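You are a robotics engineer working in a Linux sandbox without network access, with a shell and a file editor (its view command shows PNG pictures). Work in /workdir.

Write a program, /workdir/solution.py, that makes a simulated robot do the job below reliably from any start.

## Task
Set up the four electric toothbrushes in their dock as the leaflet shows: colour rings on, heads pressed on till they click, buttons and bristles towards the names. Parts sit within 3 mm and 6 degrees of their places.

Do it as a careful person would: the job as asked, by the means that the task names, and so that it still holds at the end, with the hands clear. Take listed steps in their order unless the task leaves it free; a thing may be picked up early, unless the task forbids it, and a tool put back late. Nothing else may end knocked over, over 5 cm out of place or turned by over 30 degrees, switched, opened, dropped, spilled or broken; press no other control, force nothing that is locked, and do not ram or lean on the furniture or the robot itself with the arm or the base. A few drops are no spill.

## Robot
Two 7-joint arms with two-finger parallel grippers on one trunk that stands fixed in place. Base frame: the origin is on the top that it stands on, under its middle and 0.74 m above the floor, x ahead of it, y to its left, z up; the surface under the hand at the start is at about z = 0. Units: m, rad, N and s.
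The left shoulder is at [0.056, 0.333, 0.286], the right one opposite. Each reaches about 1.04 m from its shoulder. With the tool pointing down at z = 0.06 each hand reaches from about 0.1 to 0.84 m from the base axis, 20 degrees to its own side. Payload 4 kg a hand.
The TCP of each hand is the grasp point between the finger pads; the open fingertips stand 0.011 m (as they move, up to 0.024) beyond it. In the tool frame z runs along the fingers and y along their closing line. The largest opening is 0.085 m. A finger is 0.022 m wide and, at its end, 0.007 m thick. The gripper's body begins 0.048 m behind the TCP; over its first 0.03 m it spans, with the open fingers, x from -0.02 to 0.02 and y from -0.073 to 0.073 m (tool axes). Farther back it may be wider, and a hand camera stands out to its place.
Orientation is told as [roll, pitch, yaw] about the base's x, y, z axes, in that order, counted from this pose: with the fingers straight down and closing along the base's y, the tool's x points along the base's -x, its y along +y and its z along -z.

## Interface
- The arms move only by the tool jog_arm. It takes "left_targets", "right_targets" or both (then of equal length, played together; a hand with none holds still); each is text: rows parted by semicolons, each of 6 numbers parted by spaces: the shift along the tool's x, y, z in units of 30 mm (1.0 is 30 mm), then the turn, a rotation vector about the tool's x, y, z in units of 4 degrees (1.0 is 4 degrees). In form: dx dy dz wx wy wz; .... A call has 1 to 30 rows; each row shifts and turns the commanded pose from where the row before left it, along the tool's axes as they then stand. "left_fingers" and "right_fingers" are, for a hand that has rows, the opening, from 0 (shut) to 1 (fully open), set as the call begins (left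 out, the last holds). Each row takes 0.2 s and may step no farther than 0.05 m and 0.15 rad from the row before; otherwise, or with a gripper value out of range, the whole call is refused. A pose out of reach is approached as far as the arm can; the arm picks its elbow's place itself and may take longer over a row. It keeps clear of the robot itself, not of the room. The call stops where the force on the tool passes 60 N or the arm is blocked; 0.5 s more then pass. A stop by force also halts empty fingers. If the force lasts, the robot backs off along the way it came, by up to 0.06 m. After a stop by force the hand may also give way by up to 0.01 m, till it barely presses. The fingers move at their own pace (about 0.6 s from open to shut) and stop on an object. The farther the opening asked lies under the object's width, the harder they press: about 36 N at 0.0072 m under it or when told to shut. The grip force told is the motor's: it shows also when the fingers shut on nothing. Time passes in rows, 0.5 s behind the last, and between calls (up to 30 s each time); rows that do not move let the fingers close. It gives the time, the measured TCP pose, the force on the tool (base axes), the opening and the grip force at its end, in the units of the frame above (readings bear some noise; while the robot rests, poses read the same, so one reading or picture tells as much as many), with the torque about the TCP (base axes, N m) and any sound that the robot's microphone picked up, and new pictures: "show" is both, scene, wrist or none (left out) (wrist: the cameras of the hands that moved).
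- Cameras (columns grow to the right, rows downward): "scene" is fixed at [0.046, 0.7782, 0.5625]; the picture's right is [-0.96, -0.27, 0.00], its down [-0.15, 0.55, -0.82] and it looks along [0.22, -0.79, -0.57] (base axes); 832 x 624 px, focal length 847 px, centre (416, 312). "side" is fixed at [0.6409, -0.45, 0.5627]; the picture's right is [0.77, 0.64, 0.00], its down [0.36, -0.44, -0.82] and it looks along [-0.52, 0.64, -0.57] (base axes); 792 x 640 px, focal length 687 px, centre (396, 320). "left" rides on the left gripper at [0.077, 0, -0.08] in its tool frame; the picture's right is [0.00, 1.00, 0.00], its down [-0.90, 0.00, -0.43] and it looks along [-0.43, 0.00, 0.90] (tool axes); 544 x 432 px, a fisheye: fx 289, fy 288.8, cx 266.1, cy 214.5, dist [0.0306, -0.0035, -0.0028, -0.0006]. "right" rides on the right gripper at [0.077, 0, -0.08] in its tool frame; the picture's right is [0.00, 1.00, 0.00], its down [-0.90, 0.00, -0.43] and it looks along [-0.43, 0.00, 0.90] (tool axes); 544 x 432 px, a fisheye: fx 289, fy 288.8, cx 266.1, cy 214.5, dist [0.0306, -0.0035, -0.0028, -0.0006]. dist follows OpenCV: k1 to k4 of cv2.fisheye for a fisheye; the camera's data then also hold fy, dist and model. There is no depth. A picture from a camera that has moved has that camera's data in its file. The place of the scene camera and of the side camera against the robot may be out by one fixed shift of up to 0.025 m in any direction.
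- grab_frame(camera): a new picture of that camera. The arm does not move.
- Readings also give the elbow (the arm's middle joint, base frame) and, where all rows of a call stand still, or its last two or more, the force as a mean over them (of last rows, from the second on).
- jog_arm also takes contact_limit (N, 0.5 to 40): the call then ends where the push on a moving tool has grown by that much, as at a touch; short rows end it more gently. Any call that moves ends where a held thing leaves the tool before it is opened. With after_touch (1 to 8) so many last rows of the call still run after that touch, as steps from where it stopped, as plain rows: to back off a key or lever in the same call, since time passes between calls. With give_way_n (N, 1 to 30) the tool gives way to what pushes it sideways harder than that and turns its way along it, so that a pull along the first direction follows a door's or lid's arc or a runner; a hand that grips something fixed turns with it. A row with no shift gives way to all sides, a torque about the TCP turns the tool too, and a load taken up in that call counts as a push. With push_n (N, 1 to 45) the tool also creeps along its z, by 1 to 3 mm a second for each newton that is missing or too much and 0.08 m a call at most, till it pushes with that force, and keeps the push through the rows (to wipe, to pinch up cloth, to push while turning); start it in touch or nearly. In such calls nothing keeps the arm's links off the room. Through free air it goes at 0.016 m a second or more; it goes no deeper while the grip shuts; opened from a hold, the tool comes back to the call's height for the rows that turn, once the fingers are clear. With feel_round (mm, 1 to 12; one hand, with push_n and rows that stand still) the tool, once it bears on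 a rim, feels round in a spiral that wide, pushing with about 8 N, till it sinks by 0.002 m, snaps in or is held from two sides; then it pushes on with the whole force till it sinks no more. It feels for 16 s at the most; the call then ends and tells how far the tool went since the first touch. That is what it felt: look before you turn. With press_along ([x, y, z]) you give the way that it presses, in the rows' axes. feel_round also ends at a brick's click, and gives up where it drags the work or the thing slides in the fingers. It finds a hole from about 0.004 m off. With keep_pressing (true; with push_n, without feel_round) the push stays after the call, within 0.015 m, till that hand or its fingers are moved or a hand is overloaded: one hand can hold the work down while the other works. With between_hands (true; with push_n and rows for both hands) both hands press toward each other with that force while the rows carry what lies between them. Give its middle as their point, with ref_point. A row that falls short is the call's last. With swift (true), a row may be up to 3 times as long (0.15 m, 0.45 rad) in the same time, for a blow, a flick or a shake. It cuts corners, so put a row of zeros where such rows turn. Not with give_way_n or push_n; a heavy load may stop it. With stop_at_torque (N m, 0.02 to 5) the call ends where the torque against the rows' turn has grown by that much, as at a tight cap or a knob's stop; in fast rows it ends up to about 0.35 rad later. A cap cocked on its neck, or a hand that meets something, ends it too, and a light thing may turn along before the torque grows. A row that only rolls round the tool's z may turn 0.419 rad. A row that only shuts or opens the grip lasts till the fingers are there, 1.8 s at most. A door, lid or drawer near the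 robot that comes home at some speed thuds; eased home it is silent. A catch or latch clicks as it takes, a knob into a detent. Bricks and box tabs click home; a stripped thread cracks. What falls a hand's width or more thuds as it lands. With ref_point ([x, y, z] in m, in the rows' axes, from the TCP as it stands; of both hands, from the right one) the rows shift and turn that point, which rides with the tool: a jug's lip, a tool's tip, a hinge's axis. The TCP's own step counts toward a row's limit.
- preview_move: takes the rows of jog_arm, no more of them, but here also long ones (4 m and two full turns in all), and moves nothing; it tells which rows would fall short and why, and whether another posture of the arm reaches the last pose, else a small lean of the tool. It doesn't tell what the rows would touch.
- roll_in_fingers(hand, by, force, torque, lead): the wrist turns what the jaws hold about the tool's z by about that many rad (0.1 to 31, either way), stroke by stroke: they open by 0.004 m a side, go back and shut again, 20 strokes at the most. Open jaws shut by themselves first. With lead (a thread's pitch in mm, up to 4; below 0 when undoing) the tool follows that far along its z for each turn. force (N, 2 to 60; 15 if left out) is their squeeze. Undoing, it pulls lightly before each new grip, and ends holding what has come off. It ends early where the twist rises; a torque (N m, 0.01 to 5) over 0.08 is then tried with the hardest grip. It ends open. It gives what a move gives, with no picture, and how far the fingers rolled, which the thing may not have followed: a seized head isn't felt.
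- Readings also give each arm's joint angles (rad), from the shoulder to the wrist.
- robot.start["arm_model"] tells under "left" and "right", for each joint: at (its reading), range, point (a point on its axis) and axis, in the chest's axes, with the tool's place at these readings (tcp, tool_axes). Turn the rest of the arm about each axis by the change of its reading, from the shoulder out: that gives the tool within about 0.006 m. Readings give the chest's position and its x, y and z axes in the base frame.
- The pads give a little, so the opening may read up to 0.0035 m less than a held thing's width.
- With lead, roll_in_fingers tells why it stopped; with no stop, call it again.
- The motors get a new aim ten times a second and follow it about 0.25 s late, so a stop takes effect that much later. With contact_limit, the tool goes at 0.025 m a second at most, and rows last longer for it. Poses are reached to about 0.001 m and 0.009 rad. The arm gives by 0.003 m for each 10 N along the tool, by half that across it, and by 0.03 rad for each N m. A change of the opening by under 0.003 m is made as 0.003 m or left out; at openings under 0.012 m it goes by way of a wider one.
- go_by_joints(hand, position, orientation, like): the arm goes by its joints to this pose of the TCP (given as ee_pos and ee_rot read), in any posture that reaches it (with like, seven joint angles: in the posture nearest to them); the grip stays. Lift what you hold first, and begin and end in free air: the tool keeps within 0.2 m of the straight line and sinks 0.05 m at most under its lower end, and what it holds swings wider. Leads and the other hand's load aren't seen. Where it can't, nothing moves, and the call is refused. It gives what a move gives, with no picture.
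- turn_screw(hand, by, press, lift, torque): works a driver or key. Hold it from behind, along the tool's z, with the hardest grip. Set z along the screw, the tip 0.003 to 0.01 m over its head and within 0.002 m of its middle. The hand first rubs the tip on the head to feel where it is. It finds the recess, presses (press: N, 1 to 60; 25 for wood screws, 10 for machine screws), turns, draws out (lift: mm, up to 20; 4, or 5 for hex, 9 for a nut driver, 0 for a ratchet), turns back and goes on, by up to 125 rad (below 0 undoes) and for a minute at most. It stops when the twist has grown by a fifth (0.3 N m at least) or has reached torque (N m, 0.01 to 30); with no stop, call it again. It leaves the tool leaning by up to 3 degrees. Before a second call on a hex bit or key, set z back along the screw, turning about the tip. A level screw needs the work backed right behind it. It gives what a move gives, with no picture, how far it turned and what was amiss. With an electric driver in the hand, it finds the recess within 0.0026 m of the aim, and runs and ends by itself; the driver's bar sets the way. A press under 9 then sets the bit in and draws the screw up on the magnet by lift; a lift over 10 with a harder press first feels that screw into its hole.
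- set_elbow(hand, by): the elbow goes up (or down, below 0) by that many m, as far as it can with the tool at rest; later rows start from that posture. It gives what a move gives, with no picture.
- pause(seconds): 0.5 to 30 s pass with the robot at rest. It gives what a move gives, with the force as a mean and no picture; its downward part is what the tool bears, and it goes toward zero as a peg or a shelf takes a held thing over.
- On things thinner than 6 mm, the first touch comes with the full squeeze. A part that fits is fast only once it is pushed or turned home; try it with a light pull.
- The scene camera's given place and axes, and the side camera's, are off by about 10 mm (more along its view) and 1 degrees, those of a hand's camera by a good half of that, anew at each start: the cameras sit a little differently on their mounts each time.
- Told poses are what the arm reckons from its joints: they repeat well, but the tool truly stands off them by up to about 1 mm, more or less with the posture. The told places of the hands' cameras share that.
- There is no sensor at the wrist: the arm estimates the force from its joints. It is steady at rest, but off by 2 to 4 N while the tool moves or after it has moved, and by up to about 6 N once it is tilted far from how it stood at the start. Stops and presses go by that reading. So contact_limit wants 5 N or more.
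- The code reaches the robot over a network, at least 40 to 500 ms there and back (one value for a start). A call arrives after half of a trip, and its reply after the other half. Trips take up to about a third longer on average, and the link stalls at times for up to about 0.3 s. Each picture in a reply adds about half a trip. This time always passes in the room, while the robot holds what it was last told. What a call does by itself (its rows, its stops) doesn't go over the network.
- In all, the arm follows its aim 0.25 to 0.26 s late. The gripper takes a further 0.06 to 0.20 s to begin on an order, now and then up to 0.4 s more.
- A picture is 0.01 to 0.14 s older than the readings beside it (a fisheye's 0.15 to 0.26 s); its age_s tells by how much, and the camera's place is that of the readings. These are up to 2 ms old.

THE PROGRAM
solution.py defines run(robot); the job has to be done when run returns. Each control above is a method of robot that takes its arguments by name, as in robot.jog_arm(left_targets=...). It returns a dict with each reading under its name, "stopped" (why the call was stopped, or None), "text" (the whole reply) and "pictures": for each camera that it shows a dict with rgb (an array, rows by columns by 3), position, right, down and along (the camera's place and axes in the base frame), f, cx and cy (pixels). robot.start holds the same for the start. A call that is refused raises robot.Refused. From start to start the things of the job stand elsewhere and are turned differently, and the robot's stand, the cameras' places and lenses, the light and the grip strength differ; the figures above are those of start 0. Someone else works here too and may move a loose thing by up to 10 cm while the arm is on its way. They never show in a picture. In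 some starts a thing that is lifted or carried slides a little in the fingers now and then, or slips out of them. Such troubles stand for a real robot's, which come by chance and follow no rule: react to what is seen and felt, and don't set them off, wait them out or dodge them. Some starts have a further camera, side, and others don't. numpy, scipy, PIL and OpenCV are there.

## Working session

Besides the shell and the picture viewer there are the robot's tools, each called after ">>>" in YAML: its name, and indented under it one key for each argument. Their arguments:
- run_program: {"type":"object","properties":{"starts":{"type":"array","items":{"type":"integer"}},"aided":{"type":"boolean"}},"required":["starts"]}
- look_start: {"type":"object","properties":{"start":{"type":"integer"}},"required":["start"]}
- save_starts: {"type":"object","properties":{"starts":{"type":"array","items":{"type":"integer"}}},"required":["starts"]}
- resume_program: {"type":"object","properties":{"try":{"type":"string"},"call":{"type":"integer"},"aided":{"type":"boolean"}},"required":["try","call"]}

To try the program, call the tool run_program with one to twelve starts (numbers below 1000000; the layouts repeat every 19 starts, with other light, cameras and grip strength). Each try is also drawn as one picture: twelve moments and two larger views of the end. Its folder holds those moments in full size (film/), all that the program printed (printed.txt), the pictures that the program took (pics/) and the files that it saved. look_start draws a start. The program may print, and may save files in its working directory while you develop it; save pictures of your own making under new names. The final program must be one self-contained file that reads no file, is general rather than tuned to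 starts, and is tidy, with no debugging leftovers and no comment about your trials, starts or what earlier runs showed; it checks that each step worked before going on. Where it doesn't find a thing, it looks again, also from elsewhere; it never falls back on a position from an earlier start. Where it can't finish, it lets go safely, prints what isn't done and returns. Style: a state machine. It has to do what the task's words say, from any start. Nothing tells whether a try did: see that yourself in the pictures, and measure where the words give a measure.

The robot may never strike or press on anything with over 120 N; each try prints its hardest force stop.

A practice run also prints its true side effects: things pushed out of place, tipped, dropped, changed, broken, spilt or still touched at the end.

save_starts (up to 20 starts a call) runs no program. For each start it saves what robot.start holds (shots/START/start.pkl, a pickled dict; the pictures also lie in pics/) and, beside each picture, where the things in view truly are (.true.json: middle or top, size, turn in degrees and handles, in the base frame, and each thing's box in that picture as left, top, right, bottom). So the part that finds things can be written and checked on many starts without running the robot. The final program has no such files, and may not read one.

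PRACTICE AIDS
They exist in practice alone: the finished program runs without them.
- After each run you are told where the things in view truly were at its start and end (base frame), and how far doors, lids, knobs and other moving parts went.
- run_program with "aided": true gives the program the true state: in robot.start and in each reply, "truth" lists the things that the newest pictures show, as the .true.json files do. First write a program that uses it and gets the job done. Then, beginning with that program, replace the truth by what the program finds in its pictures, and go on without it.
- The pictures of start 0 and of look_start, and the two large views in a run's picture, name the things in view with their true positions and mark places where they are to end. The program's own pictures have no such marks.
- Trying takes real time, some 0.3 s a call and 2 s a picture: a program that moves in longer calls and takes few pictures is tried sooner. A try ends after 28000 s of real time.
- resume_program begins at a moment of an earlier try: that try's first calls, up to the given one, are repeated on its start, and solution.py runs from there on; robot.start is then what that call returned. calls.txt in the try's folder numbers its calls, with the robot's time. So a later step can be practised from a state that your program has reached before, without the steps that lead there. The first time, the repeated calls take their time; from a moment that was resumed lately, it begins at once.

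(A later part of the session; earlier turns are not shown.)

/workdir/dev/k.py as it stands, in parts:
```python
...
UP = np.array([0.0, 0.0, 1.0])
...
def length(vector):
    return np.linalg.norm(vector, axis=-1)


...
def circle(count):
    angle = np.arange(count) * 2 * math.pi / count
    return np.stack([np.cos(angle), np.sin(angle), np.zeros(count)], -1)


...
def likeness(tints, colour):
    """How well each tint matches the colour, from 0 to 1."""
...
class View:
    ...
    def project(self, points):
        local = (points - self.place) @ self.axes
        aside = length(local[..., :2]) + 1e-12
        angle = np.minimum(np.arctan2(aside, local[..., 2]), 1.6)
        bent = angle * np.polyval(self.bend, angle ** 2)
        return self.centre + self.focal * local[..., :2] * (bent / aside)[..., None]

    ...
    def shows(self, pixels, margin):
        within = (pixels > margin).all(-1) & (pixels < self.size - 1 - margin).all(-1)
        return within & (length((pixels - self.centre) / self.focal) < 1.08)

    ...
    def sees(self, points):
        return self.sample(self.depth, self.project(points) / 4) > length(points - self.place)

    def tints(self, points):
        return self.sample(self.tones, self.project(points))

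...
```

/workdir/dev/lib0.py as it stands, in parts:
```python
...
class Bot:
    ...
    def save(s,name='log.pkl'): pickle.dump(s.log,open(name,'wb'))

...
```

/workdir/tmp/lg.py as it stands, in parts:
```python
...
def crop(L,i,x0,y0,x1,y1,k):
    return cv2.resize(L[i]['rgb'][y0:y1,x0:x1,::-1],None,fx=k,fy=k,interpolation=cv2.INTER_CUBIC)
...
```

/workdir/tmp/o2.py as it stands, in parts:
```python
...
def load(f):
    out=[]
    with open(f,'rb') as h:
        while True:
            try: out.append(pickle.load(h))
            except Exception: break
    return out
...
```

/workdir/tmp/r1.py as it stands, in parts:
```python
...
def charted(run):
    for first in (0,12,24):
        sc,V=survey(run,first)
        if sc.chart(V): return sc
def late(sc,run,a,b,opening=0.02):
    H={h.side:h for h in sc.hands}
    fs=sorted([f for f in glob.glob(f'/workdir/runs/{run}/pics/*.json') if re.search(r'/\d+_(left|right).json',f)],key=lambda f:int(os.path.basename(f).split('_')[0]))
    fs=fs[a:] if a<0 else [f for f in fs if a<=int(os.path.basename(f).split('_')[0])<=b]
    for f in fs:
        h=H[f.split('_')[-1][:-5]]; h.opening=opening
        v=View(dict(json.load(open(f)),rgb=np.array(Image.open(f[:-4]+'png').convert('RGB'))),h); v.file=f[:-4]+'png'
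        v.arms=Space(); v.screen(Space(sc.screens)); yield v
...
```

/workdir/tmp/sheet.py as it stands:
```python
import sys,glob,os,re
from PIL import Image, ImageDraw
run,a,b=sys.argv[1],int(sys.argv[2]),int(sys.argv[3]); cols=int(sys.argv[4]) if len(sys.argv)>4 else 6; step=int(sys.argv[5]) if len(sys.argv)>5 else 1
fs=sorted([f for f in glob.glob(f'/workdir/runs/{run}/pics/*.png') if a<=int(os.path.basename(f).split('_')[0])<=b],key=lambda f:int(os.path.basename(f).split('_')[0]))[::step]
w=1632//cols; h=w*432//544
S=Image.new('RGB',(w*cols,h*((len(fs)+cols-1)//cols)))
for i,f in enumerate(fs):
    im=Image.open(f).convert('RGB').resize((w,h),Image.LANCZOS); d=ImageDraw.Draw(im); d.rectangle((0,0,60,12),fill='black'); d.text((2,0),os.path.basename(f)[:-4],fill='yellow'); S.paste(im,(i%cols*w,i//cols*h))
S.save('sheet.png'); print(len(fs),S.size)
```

```bash
cd /workdir/tmp; export OPENBLAS_NUM_THREADS=1; cat > s1.py <<'E'
from r1 import *
run='060_start166'; sc=charted(run)
P=np.array([0.194,-0.08,0.004]); ims=[]
for v in late(sc,run,160,740,0.085):
    px=v.project(P); n=os.path.basename(v.file)[:-4]
    if v.shows(px,15) and v.sees(P[None])[0] and length(v.place-P)<0.6:
        x,y=px.astype(int); im=cv2.resize(np.pad(v.rgb,((30,30),(30,30),(0,0)))[y:y+60,x:x+60],None,fx=2,fy=2,interpolation=cv2.INTER_CUBIC)
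        t=v.tints(P+0.0072*circle(8)+0.002*UP); l=likeness(t,'red').mean()
        cv2.putText(im,f'{n[:5]} {l:.2f}',(1,10),0,0.35,(255,255,0)); ims.append(im)
ims+=[0*ims[0]]*(-len(ims)%13)
Image.fromarray(np.vstack([np.hstack(ims[i:i+13]) for i in range(0,len(ims),13)])).save('v1.png'); print(len(ims))
E
python s1.py; python sheet.py 060_start166 196 400 8
```

```text
104
58 (1632, 1296)
```

View /workdir/tmp/v1.png

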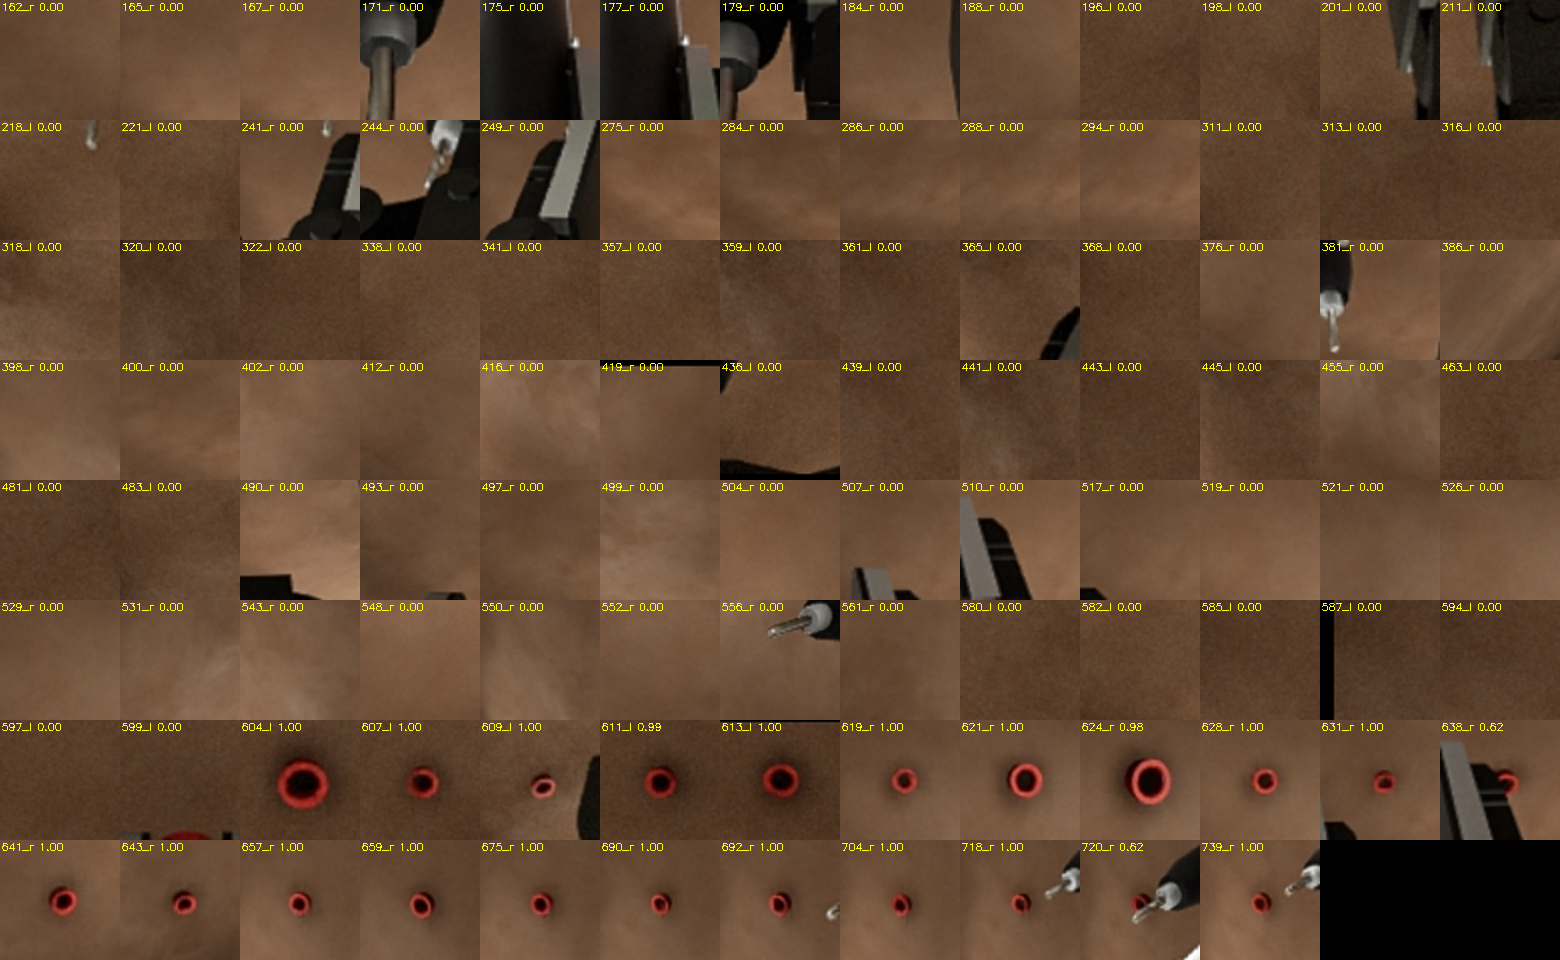

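View /workdir/tmp/sheet.png

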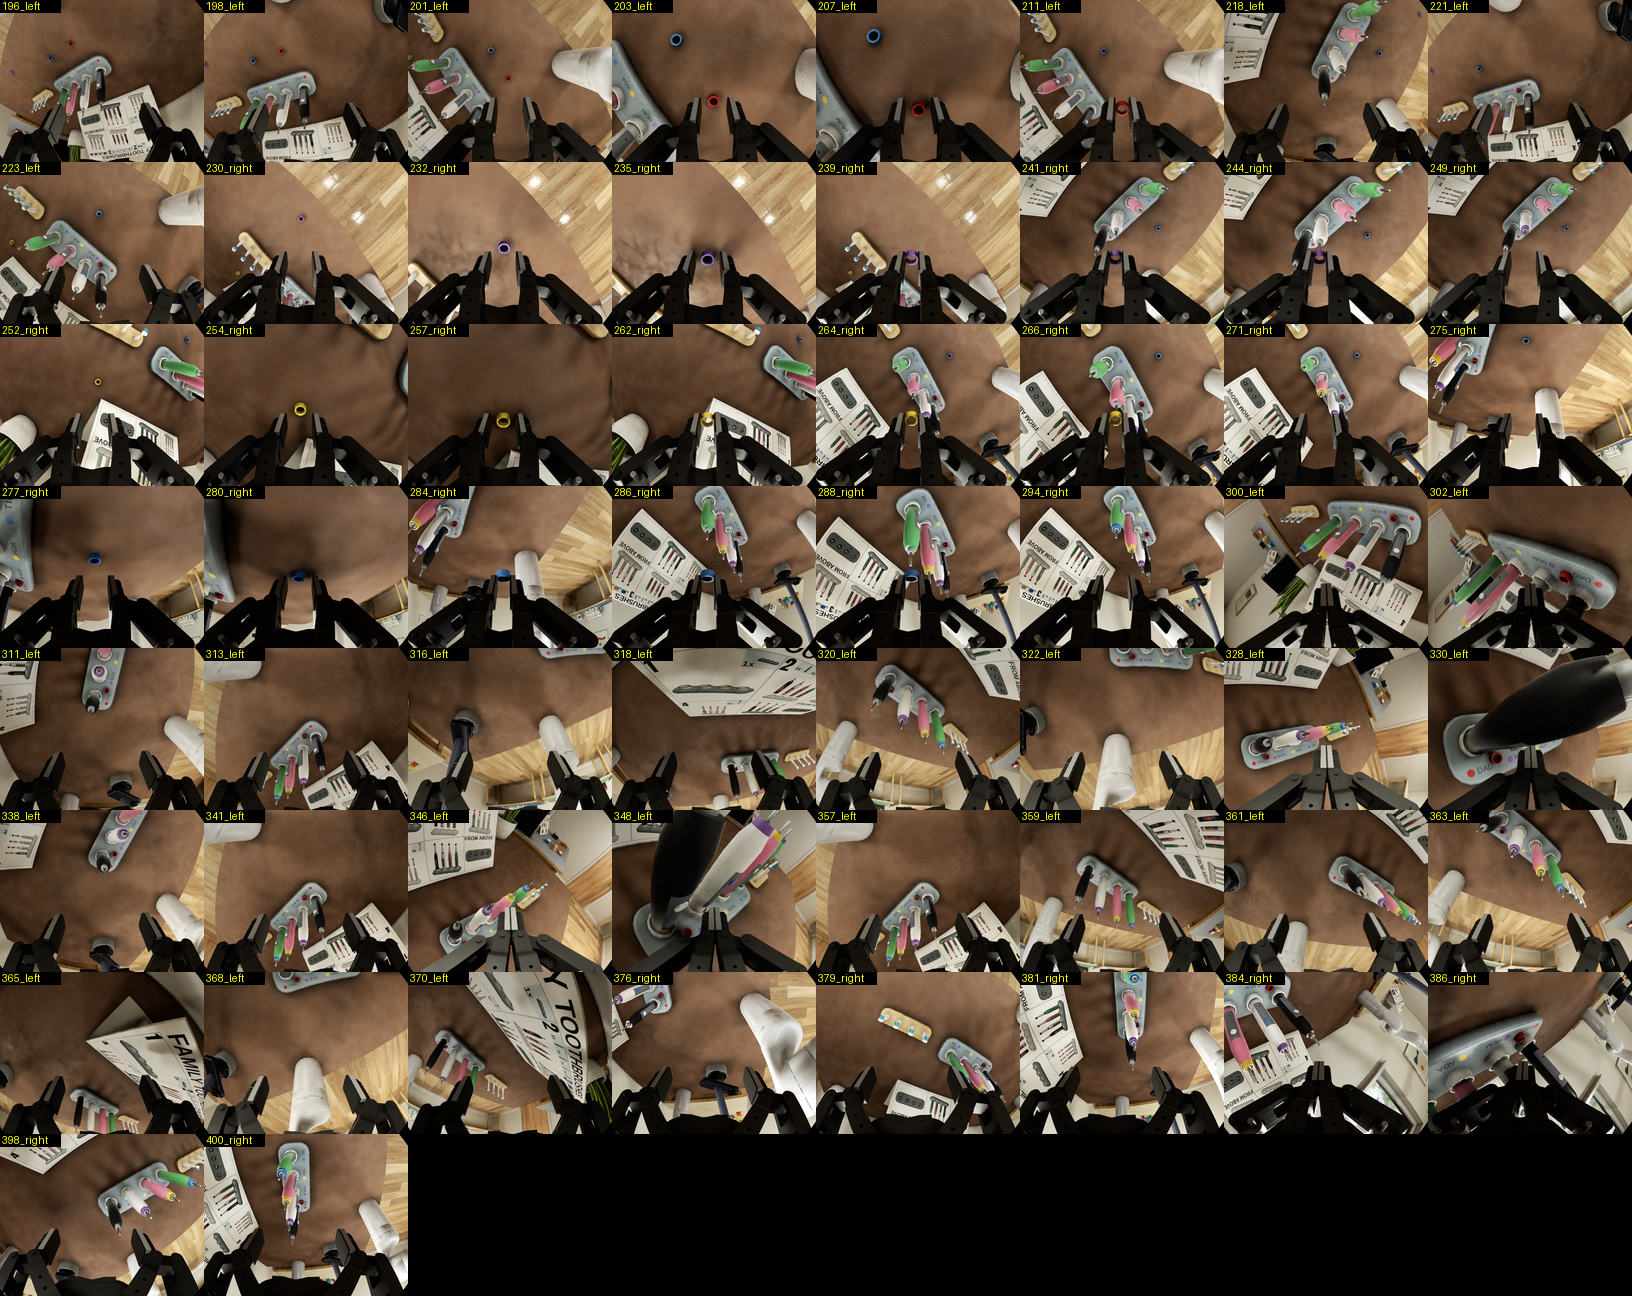

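```bash
cd /workdir/tmp; python sheet.py 060_start166 401 660 10
```

```text
83 (1630, 1161)
```

View /workdir/tmp/sheet.png

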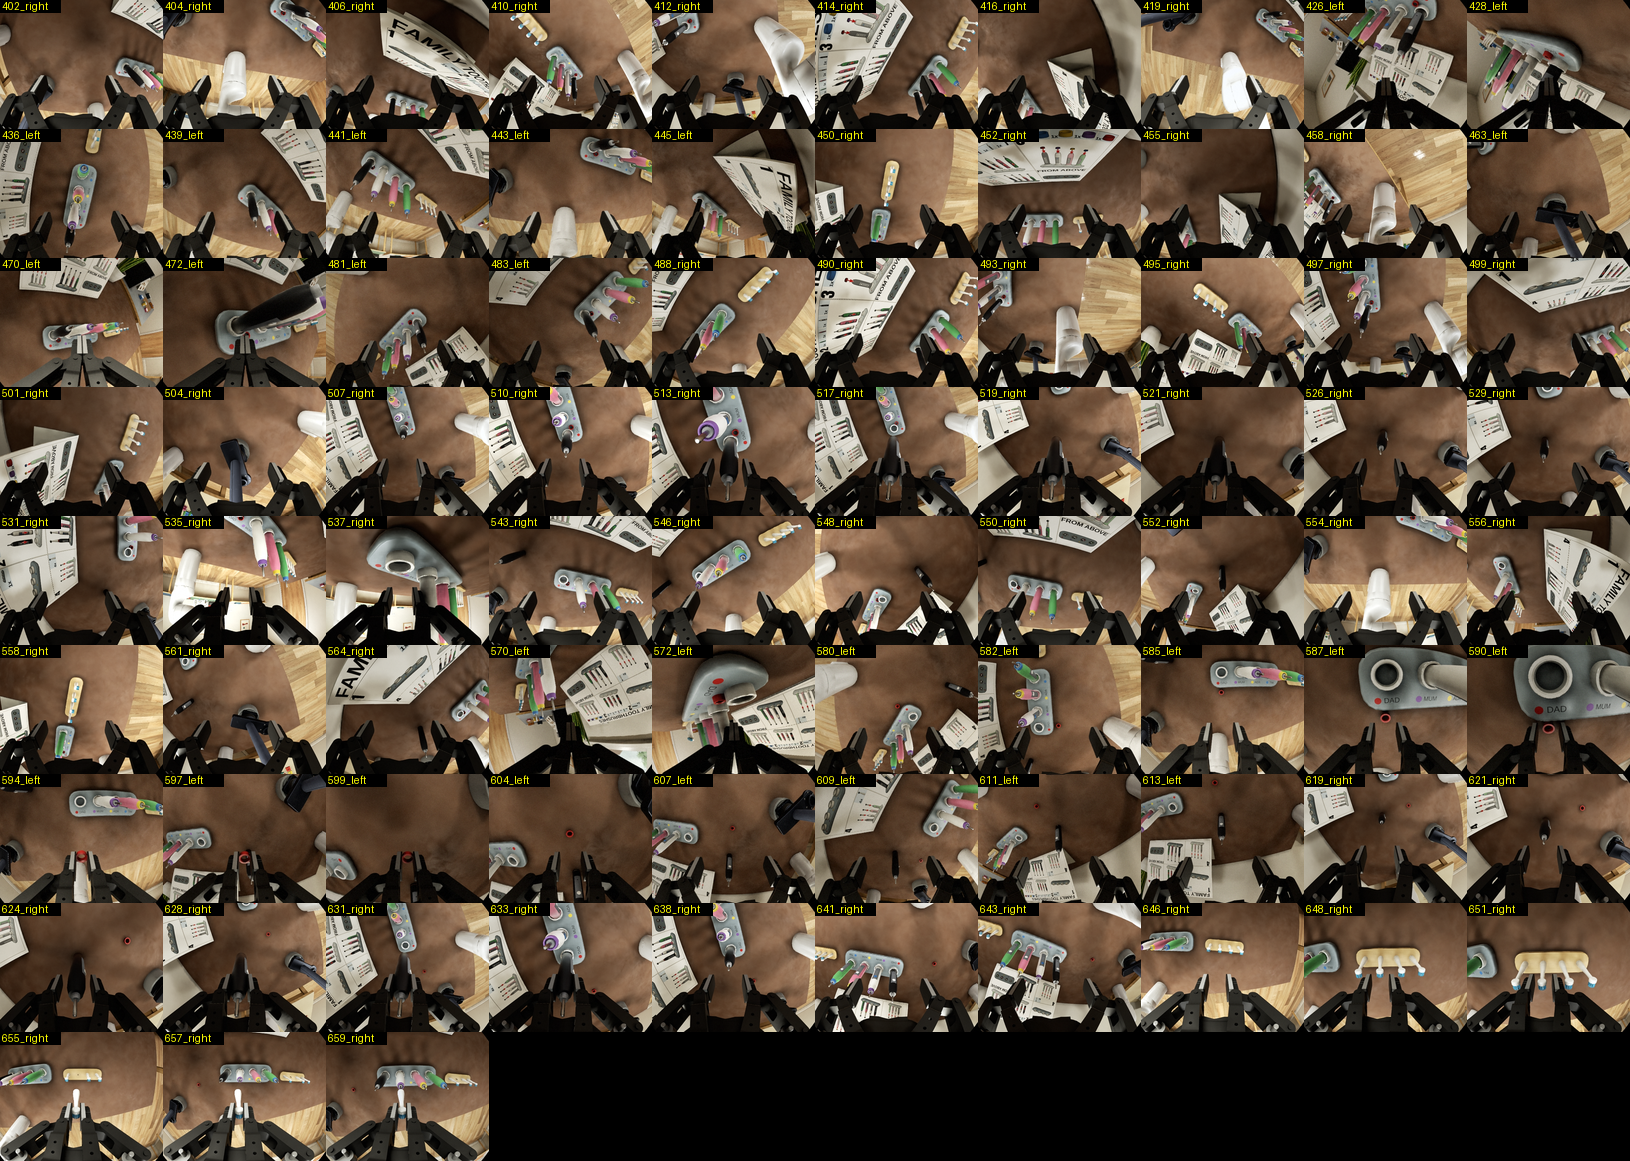

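```bash
cd /workdir/tmp; ls ../runs/060_start170/pics | sed 's/.json//;s/.png//' | uniq | sort -n | tr '\n' ' '; python sheet.py 060_start170 330 600 10
```

```text
000_left 000_right 000_scene 000_side 007_right 008_right 012_right 014_right 016_right 019_right 025_left 026_left 030_left 032_left 034_left 035_left 039_left 044_left 048_left 050_left 054_left 058_left 061_left 063_left 069_left 073_left 075_left 079_left 083_left 090_left 095_left 097_left 100_left 105_left 107_left 109_left 115_left 119_left 121_left 124_left 129_left 131_left 133_left 139_left 144_right 147_right 150_right 152_right 156_right 160_right 162_right 164_right 170_right 173_right 175_right 179_right 181_right 184_right 188_right 191_right 193_right 198_right 202_right 204_right 207_right 211_right 213_right 215_right 221_right 224_right 226_right 230_right 234_right 236_right 238_right 242_right 248_right 251_right 253_right 256_right 261_right 268_right 270_right 273_right 275_right 277_right 281_right 284_right 287_right 289_right 292_right 297_right 299_right 302_right 306_right 309_right 311_right 316_right 320_right 324_right 328_right 332_right 337_right 341_right 345_right 349_right 353_right 357_right 362_right 370_right 372_right 377_right 381_right 384_right 386_right 389_right 393_right 395_right 397_right 402_right 406_right 408_right 410_right 412_right 414_right 417_right 419_right 421_right 424_right 426_right 430_right 433_right 435_right 438_right 442_right 446_right 448_right 453_right 457_right 461_right 465_right 469_right 474_right 476_right 482_right 485_right 487_right 489_right 491_right 493_right 496_right 498_right 500_right 503_right 505_right 508_right 512_right 516_right 518_right 523_right 526_right 532_right 534_right 540_right 542_right 545_right 549_right 552_right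 554_right 558_right 563_right 567_right 577_right 579_right 581_right 584_right 586_right 589_right 593_right 595_right 597_right 603_right 606_right 608_right 611_right 615_right 617_right 619_right 630_right 633_right 635_right 638_right 643_right 645_right 647_right 660_right 663_right 665_right 668_right 672_right 674_right 676_right 697_right 700_right 702_right 705_right 709_right 711_right 713_right 732_right 734_right 751_right 80 (1630, 1032)
```

View /workdir/tmp/sheet.png

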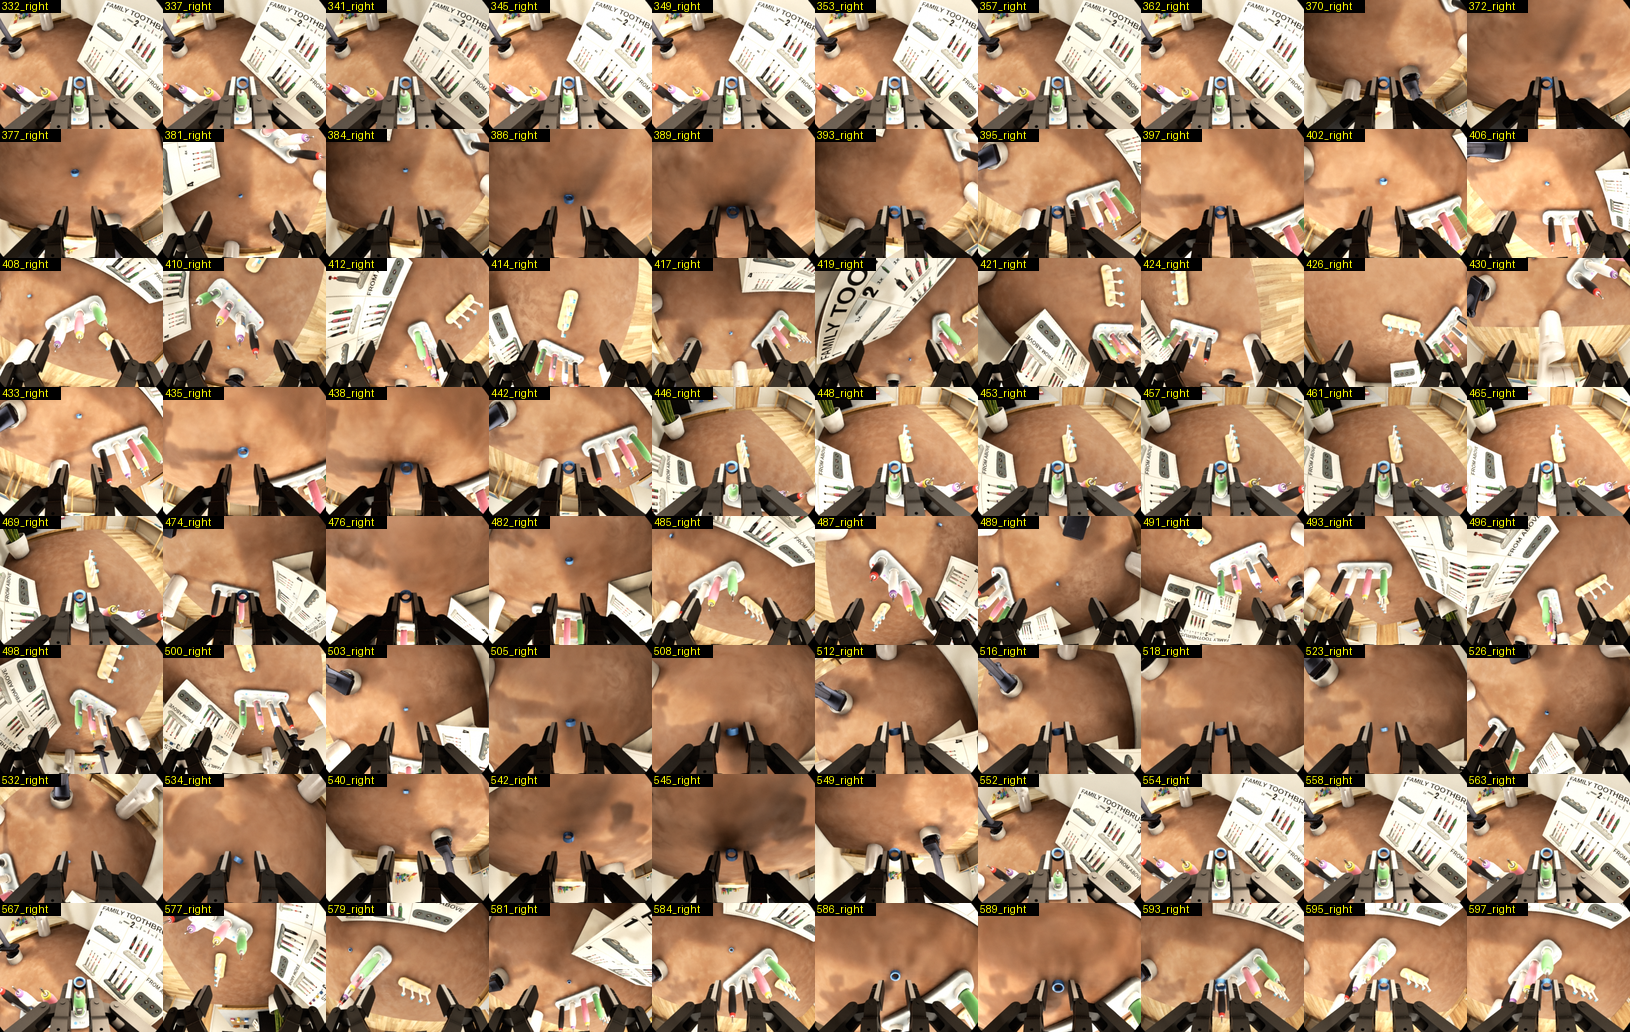

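```bash
cd /workdir/tmp; cat > s2.py <<'E'
import sys
from PIL import Image, ImageDraw
run=sys.argv[1]; ns=sys.argv[2].split(','); box=eval(sys.argv[3]) if len(sys.argv)>3 else (186,170,346,400); z=int(sys.argv[4]) if len(sys.argv)>4 else 2
import glob
w,h=(box[2]-box[0])*z,(box[3]-box[1])*z; cols=min(len(ns),1632//w); S=Image.new('RGB',(w*cols,h*((len(ns)+cols-1)//cols)))
for i,n in enumerate(ns):
    f=glob.glob(f'/workdir/runs/{run}/pics/{int(n):03d}_*.png')[0]
    im=Image.open(f).convert('RGB').crop(box).resize((w,h),Image.BICUBIC); ImageDraw.Draw(im).text((2,0),n,fill='yellow'); S.paste(im,(i%cols*w,i//cols*h))
S.save('v1.png')
E
python s2.py 060_start170 299,302,306,309,311,435,438,442,446,448,542,545,549,552,554
```

```text
(no output)
```

View /workdir/tmp/v1.png

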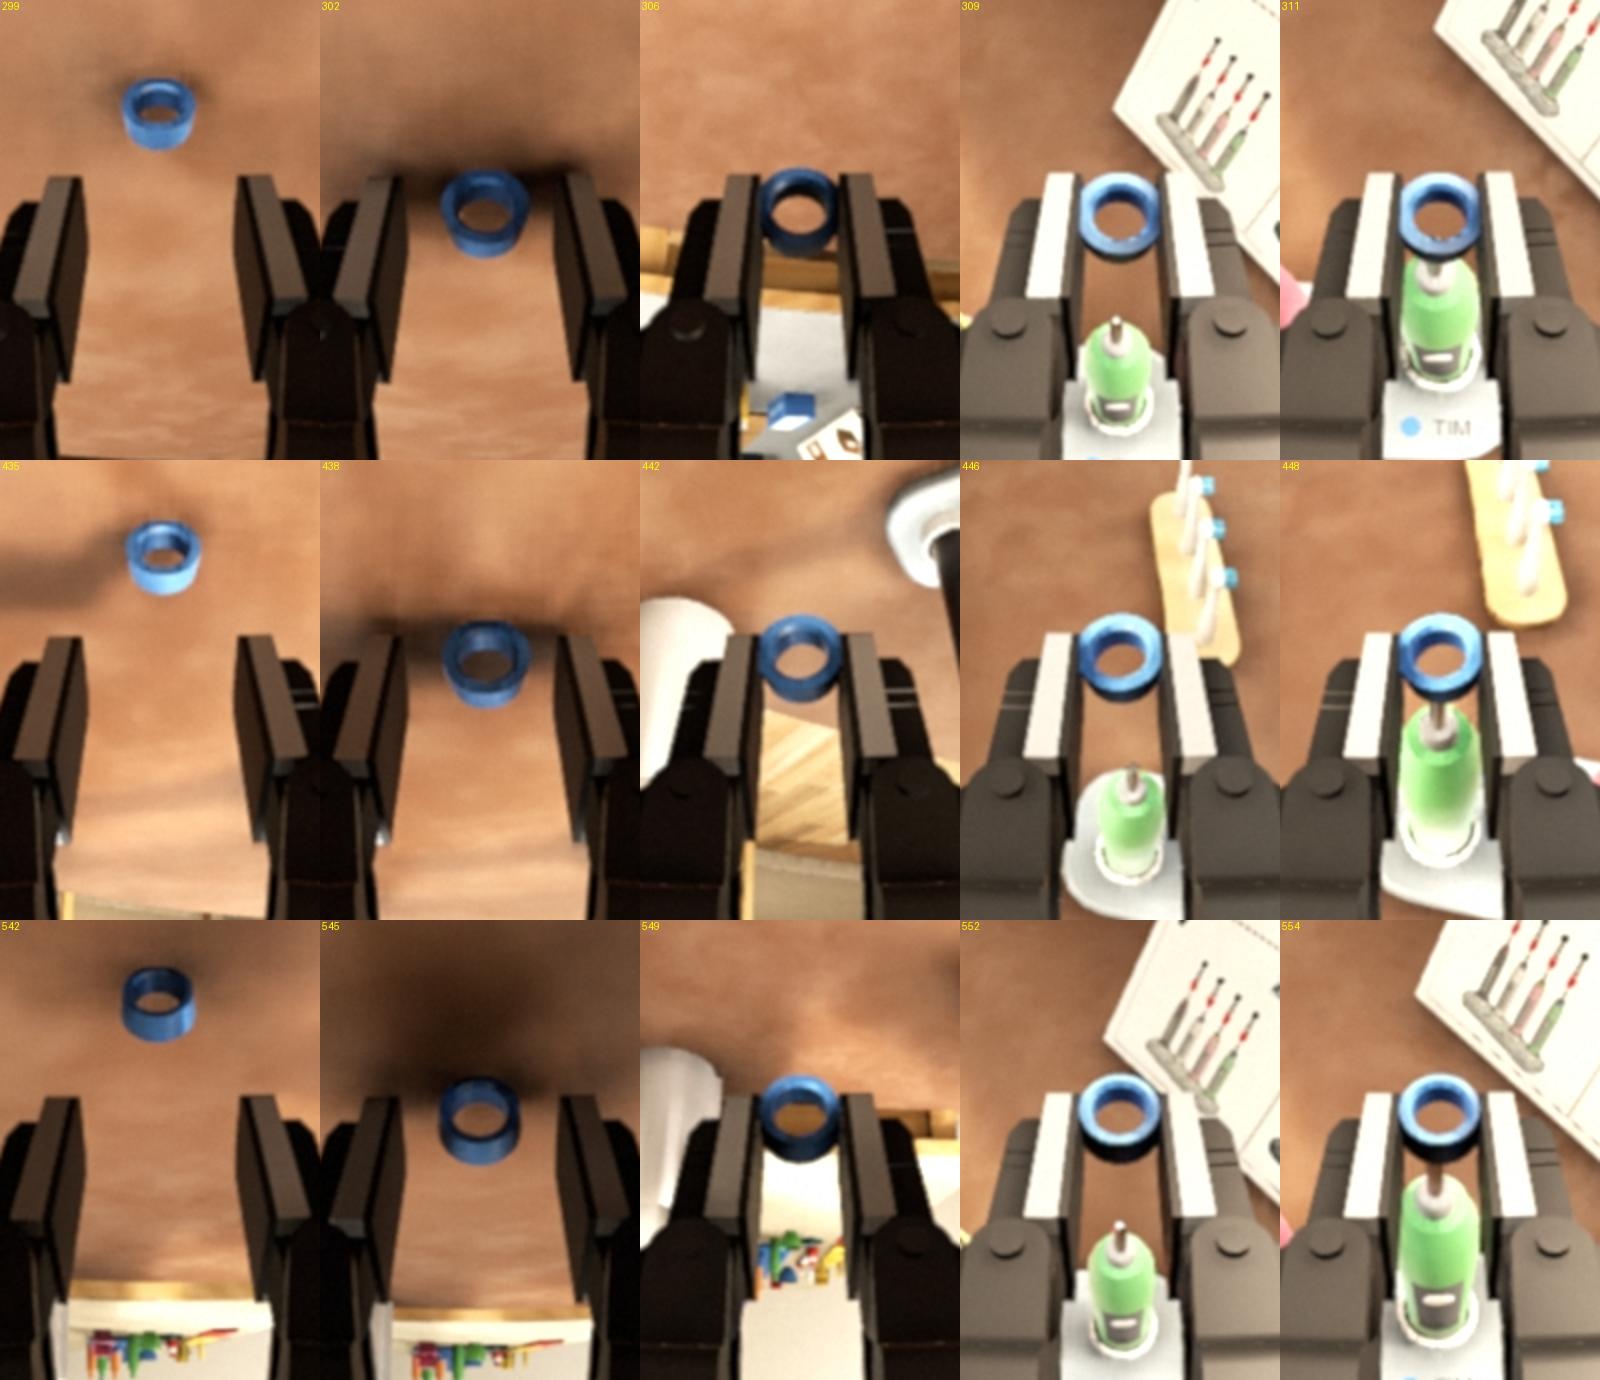

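```bash
cd /workdir/tmp; python s2.py 060_start170 299,302,306,311,435,438,442,448,542,545,549,554,586,589,593,597 "(230,195,302,315)" 5; python - <<'E'
import json,glob
f=sorted(glob.glob('/workdir/shots/*/pics/*scene.true.json'))[0]
d=json.load(open(f))
for t in (d if isinstance(d,list) else d.get('things',d)):
    if 'ring' in str(t): print(t); break
E
```

```text
{'name': 'red brush ring', 'centre': [0.183, -0.172, 0.004], 'size': [0.018, 0.017, 0.008], 'yaw': 162.0, 'tilt': 0, 'foot_top_z': [0.0, 0.008]}
```

View /workdir/tmp/v1.png

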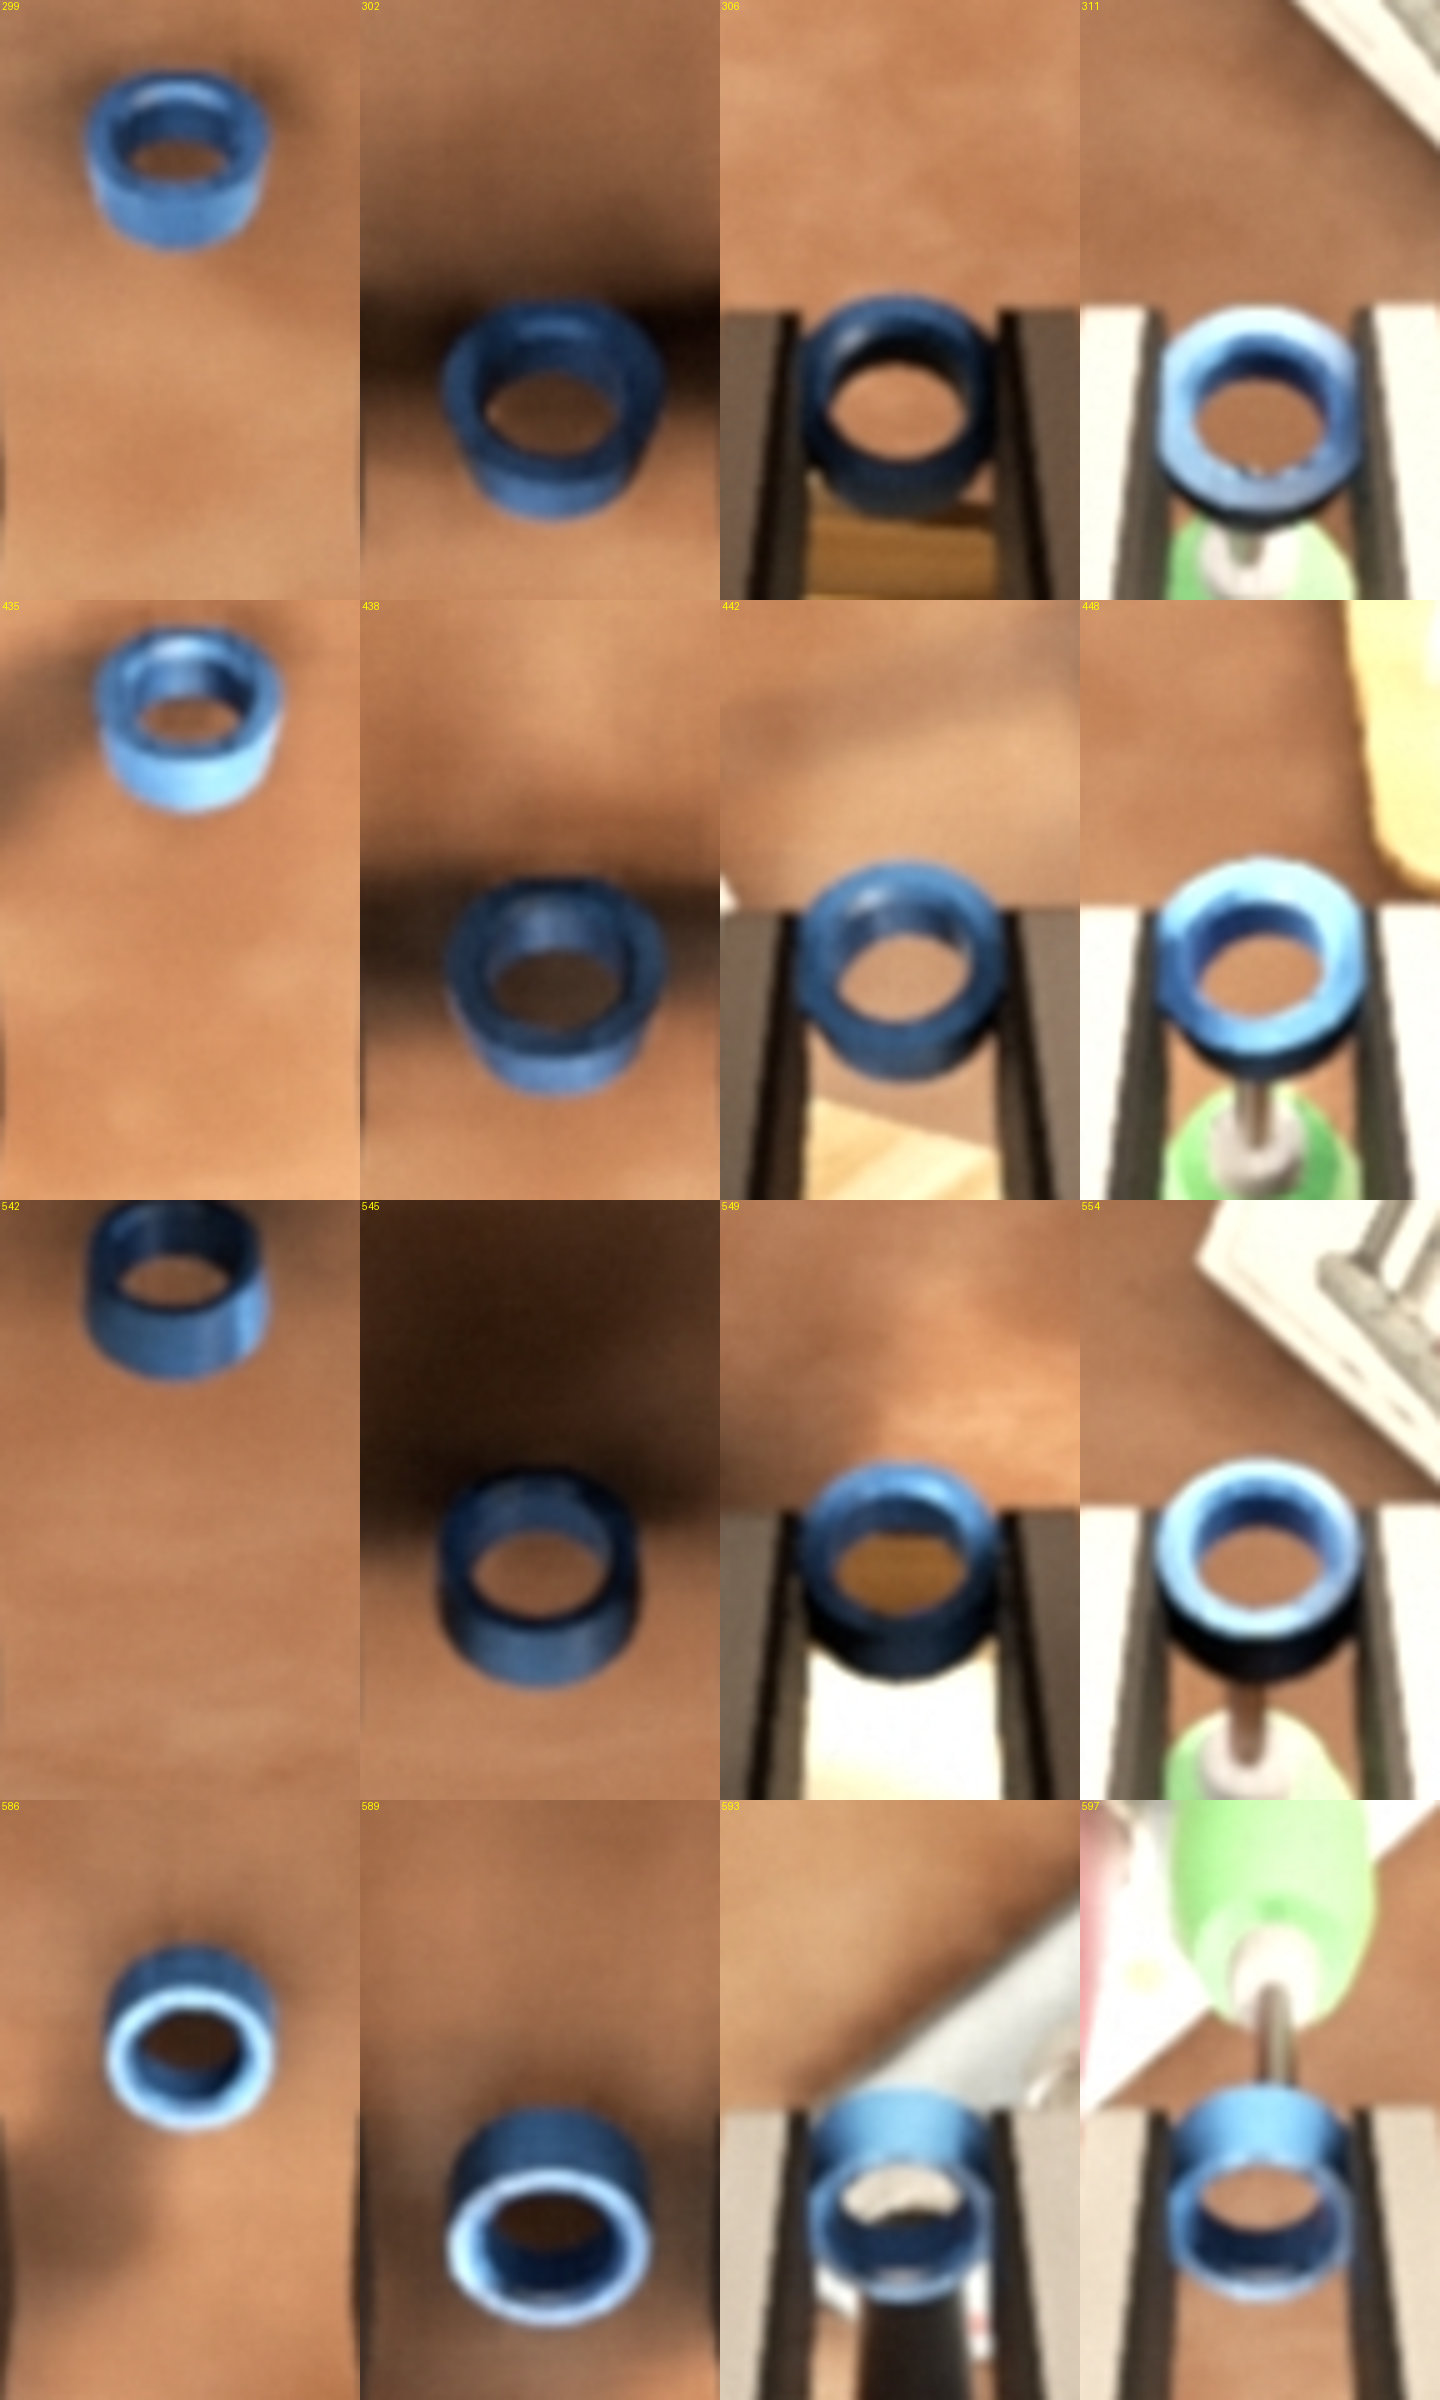

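```bash
cd /workdir; grep -h "CHOOSE Ri.*L rise" runs/*/log.txt | wc -l; for f in $(grep -l "CHOOSE Ri.*L rise" runs/*/log.txt); do echo $f; grep -A14 "CHOOSE Ri.*L rise.*aside False" $f | grep -E "CHOOSE Ri.*L|INSERT|RELEASE|TROUBLE" | sed 's/ \[[0-9]*s cpu[0-9.]*\]//' | cut -c1-130; done; grep -ho "Ri[0-3](.\{1,14\}tilt1[0-9][0-9][^)]*)\|RELEASE Ri. (.*tilt1[0-9][0-9][^)]*)" runs/*/log.txt | sort | uniq -c | sort -rn | head -20; sed -n 284,312p runs/060_start170/calls.txt | tr '\n' '|'; sed -n 555,570p runs/060_start170/calls.txt | tr '\n' '|'
```

```text
8
runs/028_start79/log.txt
#177-177 CHOOSE Ri0 right cost 4.2 pitch 36L rise 0.20 aside False
#177-189 GRASP Ri0 TROUBLE stopped in row 10 (right hand): the force on the tool passed its limit at 76 N (the readings are from a
#191-191 CHOOSE Ri0 left cost 5.5 pitch 41L rise 0.20 aside False
#191-200 GRASP Ri0 TROUBLE the red ring is not plain to see
#230-230 CHOOSE Ri0 left cost 5.4 pitch 35L rise 0.20 aside False
#246-251 INSERT Ri0 gap 2.0 F [1.2 1.5 0.9]
#251-254 RELEASE Ri0 (2,2,-0)
#318-318 CHOOSE Ri3 right cost 6.8 pitch 1L rise 0.20 aside False
#318-329 GRASP Ri3 TROUBLE the hand met something on its way down to the blue ring
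#331-331 CHOOSE Ri3 left cost 7.4 pitch 35L rise 0.20 aside False
#331-340 GRASP Ri3 TROUBLE the blue ring is not plain to see
#342-366 SEARCH Ri3 TROUBLE the arm did not get where it was sent
#395-395 CHOOSE Ri3 right cost 6.7 pitch 30L rise 0.20 aside None
#409-409 CHOOSE Ri3 right cost 6.9 pitch 5L rise 0.20 aside False
#409-415 GRASP Ri3 TROUBLE stopped in row 15 (right hand): the force on the tool passed its limit at 72 N (the readings are from a
#417-417 CHOOSE Ri3 right cost 8.0 pitch 10L rise 0.20 aside False
#436-441 INSERT Ri3 gap 1.3 F [-0.9  1.4 -0.8]
#441-444 RELEASE Ri3 (1,1,-0)
     10 Ri1(-0,0,0,tilt180/0)
      7 Ri1(-2,-2,-1,tilt180/0)
      4 Ri1(-2,-1,-1,tilt180/0)
      3 Ri2(24,-17,1,tilt168/0)
      3 Ri2(1,-3,0,tilt180/0)
      3 Ri2(-1,-1,-0,tilt180/0)
      3 Ri1(1,-1,-0,tilt180/0)
      3 Ri1(-1,1,-1,tilt180/0)
      3 Ri1(-1,-1,-1,tilt180/0)
      2 Ri2(0,-0,-0,tilt180/0)
      2 Ri1(-1,2,-1,tilt180/0)
      2 Ri0(1,-2,0,tilt180)
      2 Ri0(-2,1,0,tilt180/0)
      2 Ri0(-1,1,0,tilt180/0)
      1 Ri3(2,-0,-1,tilt180/0)
      1 Ri3(0,-2,-1,tilt180/0)
      1 Ri3(-1,-0,0,tilt180/0)
      1 Ri3(-0,-0,0,tilt180/0)
      1 Ri2(25,-10,-0,tilt169/0)
      1 Ri2(0,1,0,tilt180/0)
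284 730.4 s jog_arm|285 731.9 s jog_arm|286 733.6 s jog_arm|287 737.0 s jog_arm|288 738.6 s jog_arm|289 740.1 s jog_arm|290 741.5 s jog_arm|291 743.4 s jog_arm|292 744.6 s jog_arm|293 746.1 s jog_arm|294 747.4 s jog_arm|295 749.4 s jog_arm|296 750.6 s jog_arm|297 752.1 s jog_arm|298 753.5 s jog_arm|299 755.4 s jog_arm|300 756.5 s jog_arm|301 758.1 s jog_arm|302 759.5 s jog_arm|303 763.0 s jog_arm|304 764.5 s jog_arm|305 766.0 s jog_arm|306 767.8 s jog_arm|307 771.3 s jog_arm|308 772.9 s jog_arm|309 774.4 s jog_arm|310 776.0 s jog_arm|311 779.6 s jog_arm|312 781.2 s jog_arm|555 1459.3 s jog_arm|556 1460.5 s jog_arm|557 1461.7 s jog_arm|558 1463.2 s jog_arm|559 1465.6 s jog_arm|560 1468.9 s go_by_joints|561 1470.1 s jog_arm|562 1470.8 s preview_move|563 1472.6 s jog_arm|564 1474.0 s jog_arm|565 1477.2 s jog_arm|566 1478.9 s jog_arm|567 1480.7 s jog_arm|568 1482.4 s jog_arm|569 1484.1 s jog_arm|570 1485.9 s jog_arm|
```

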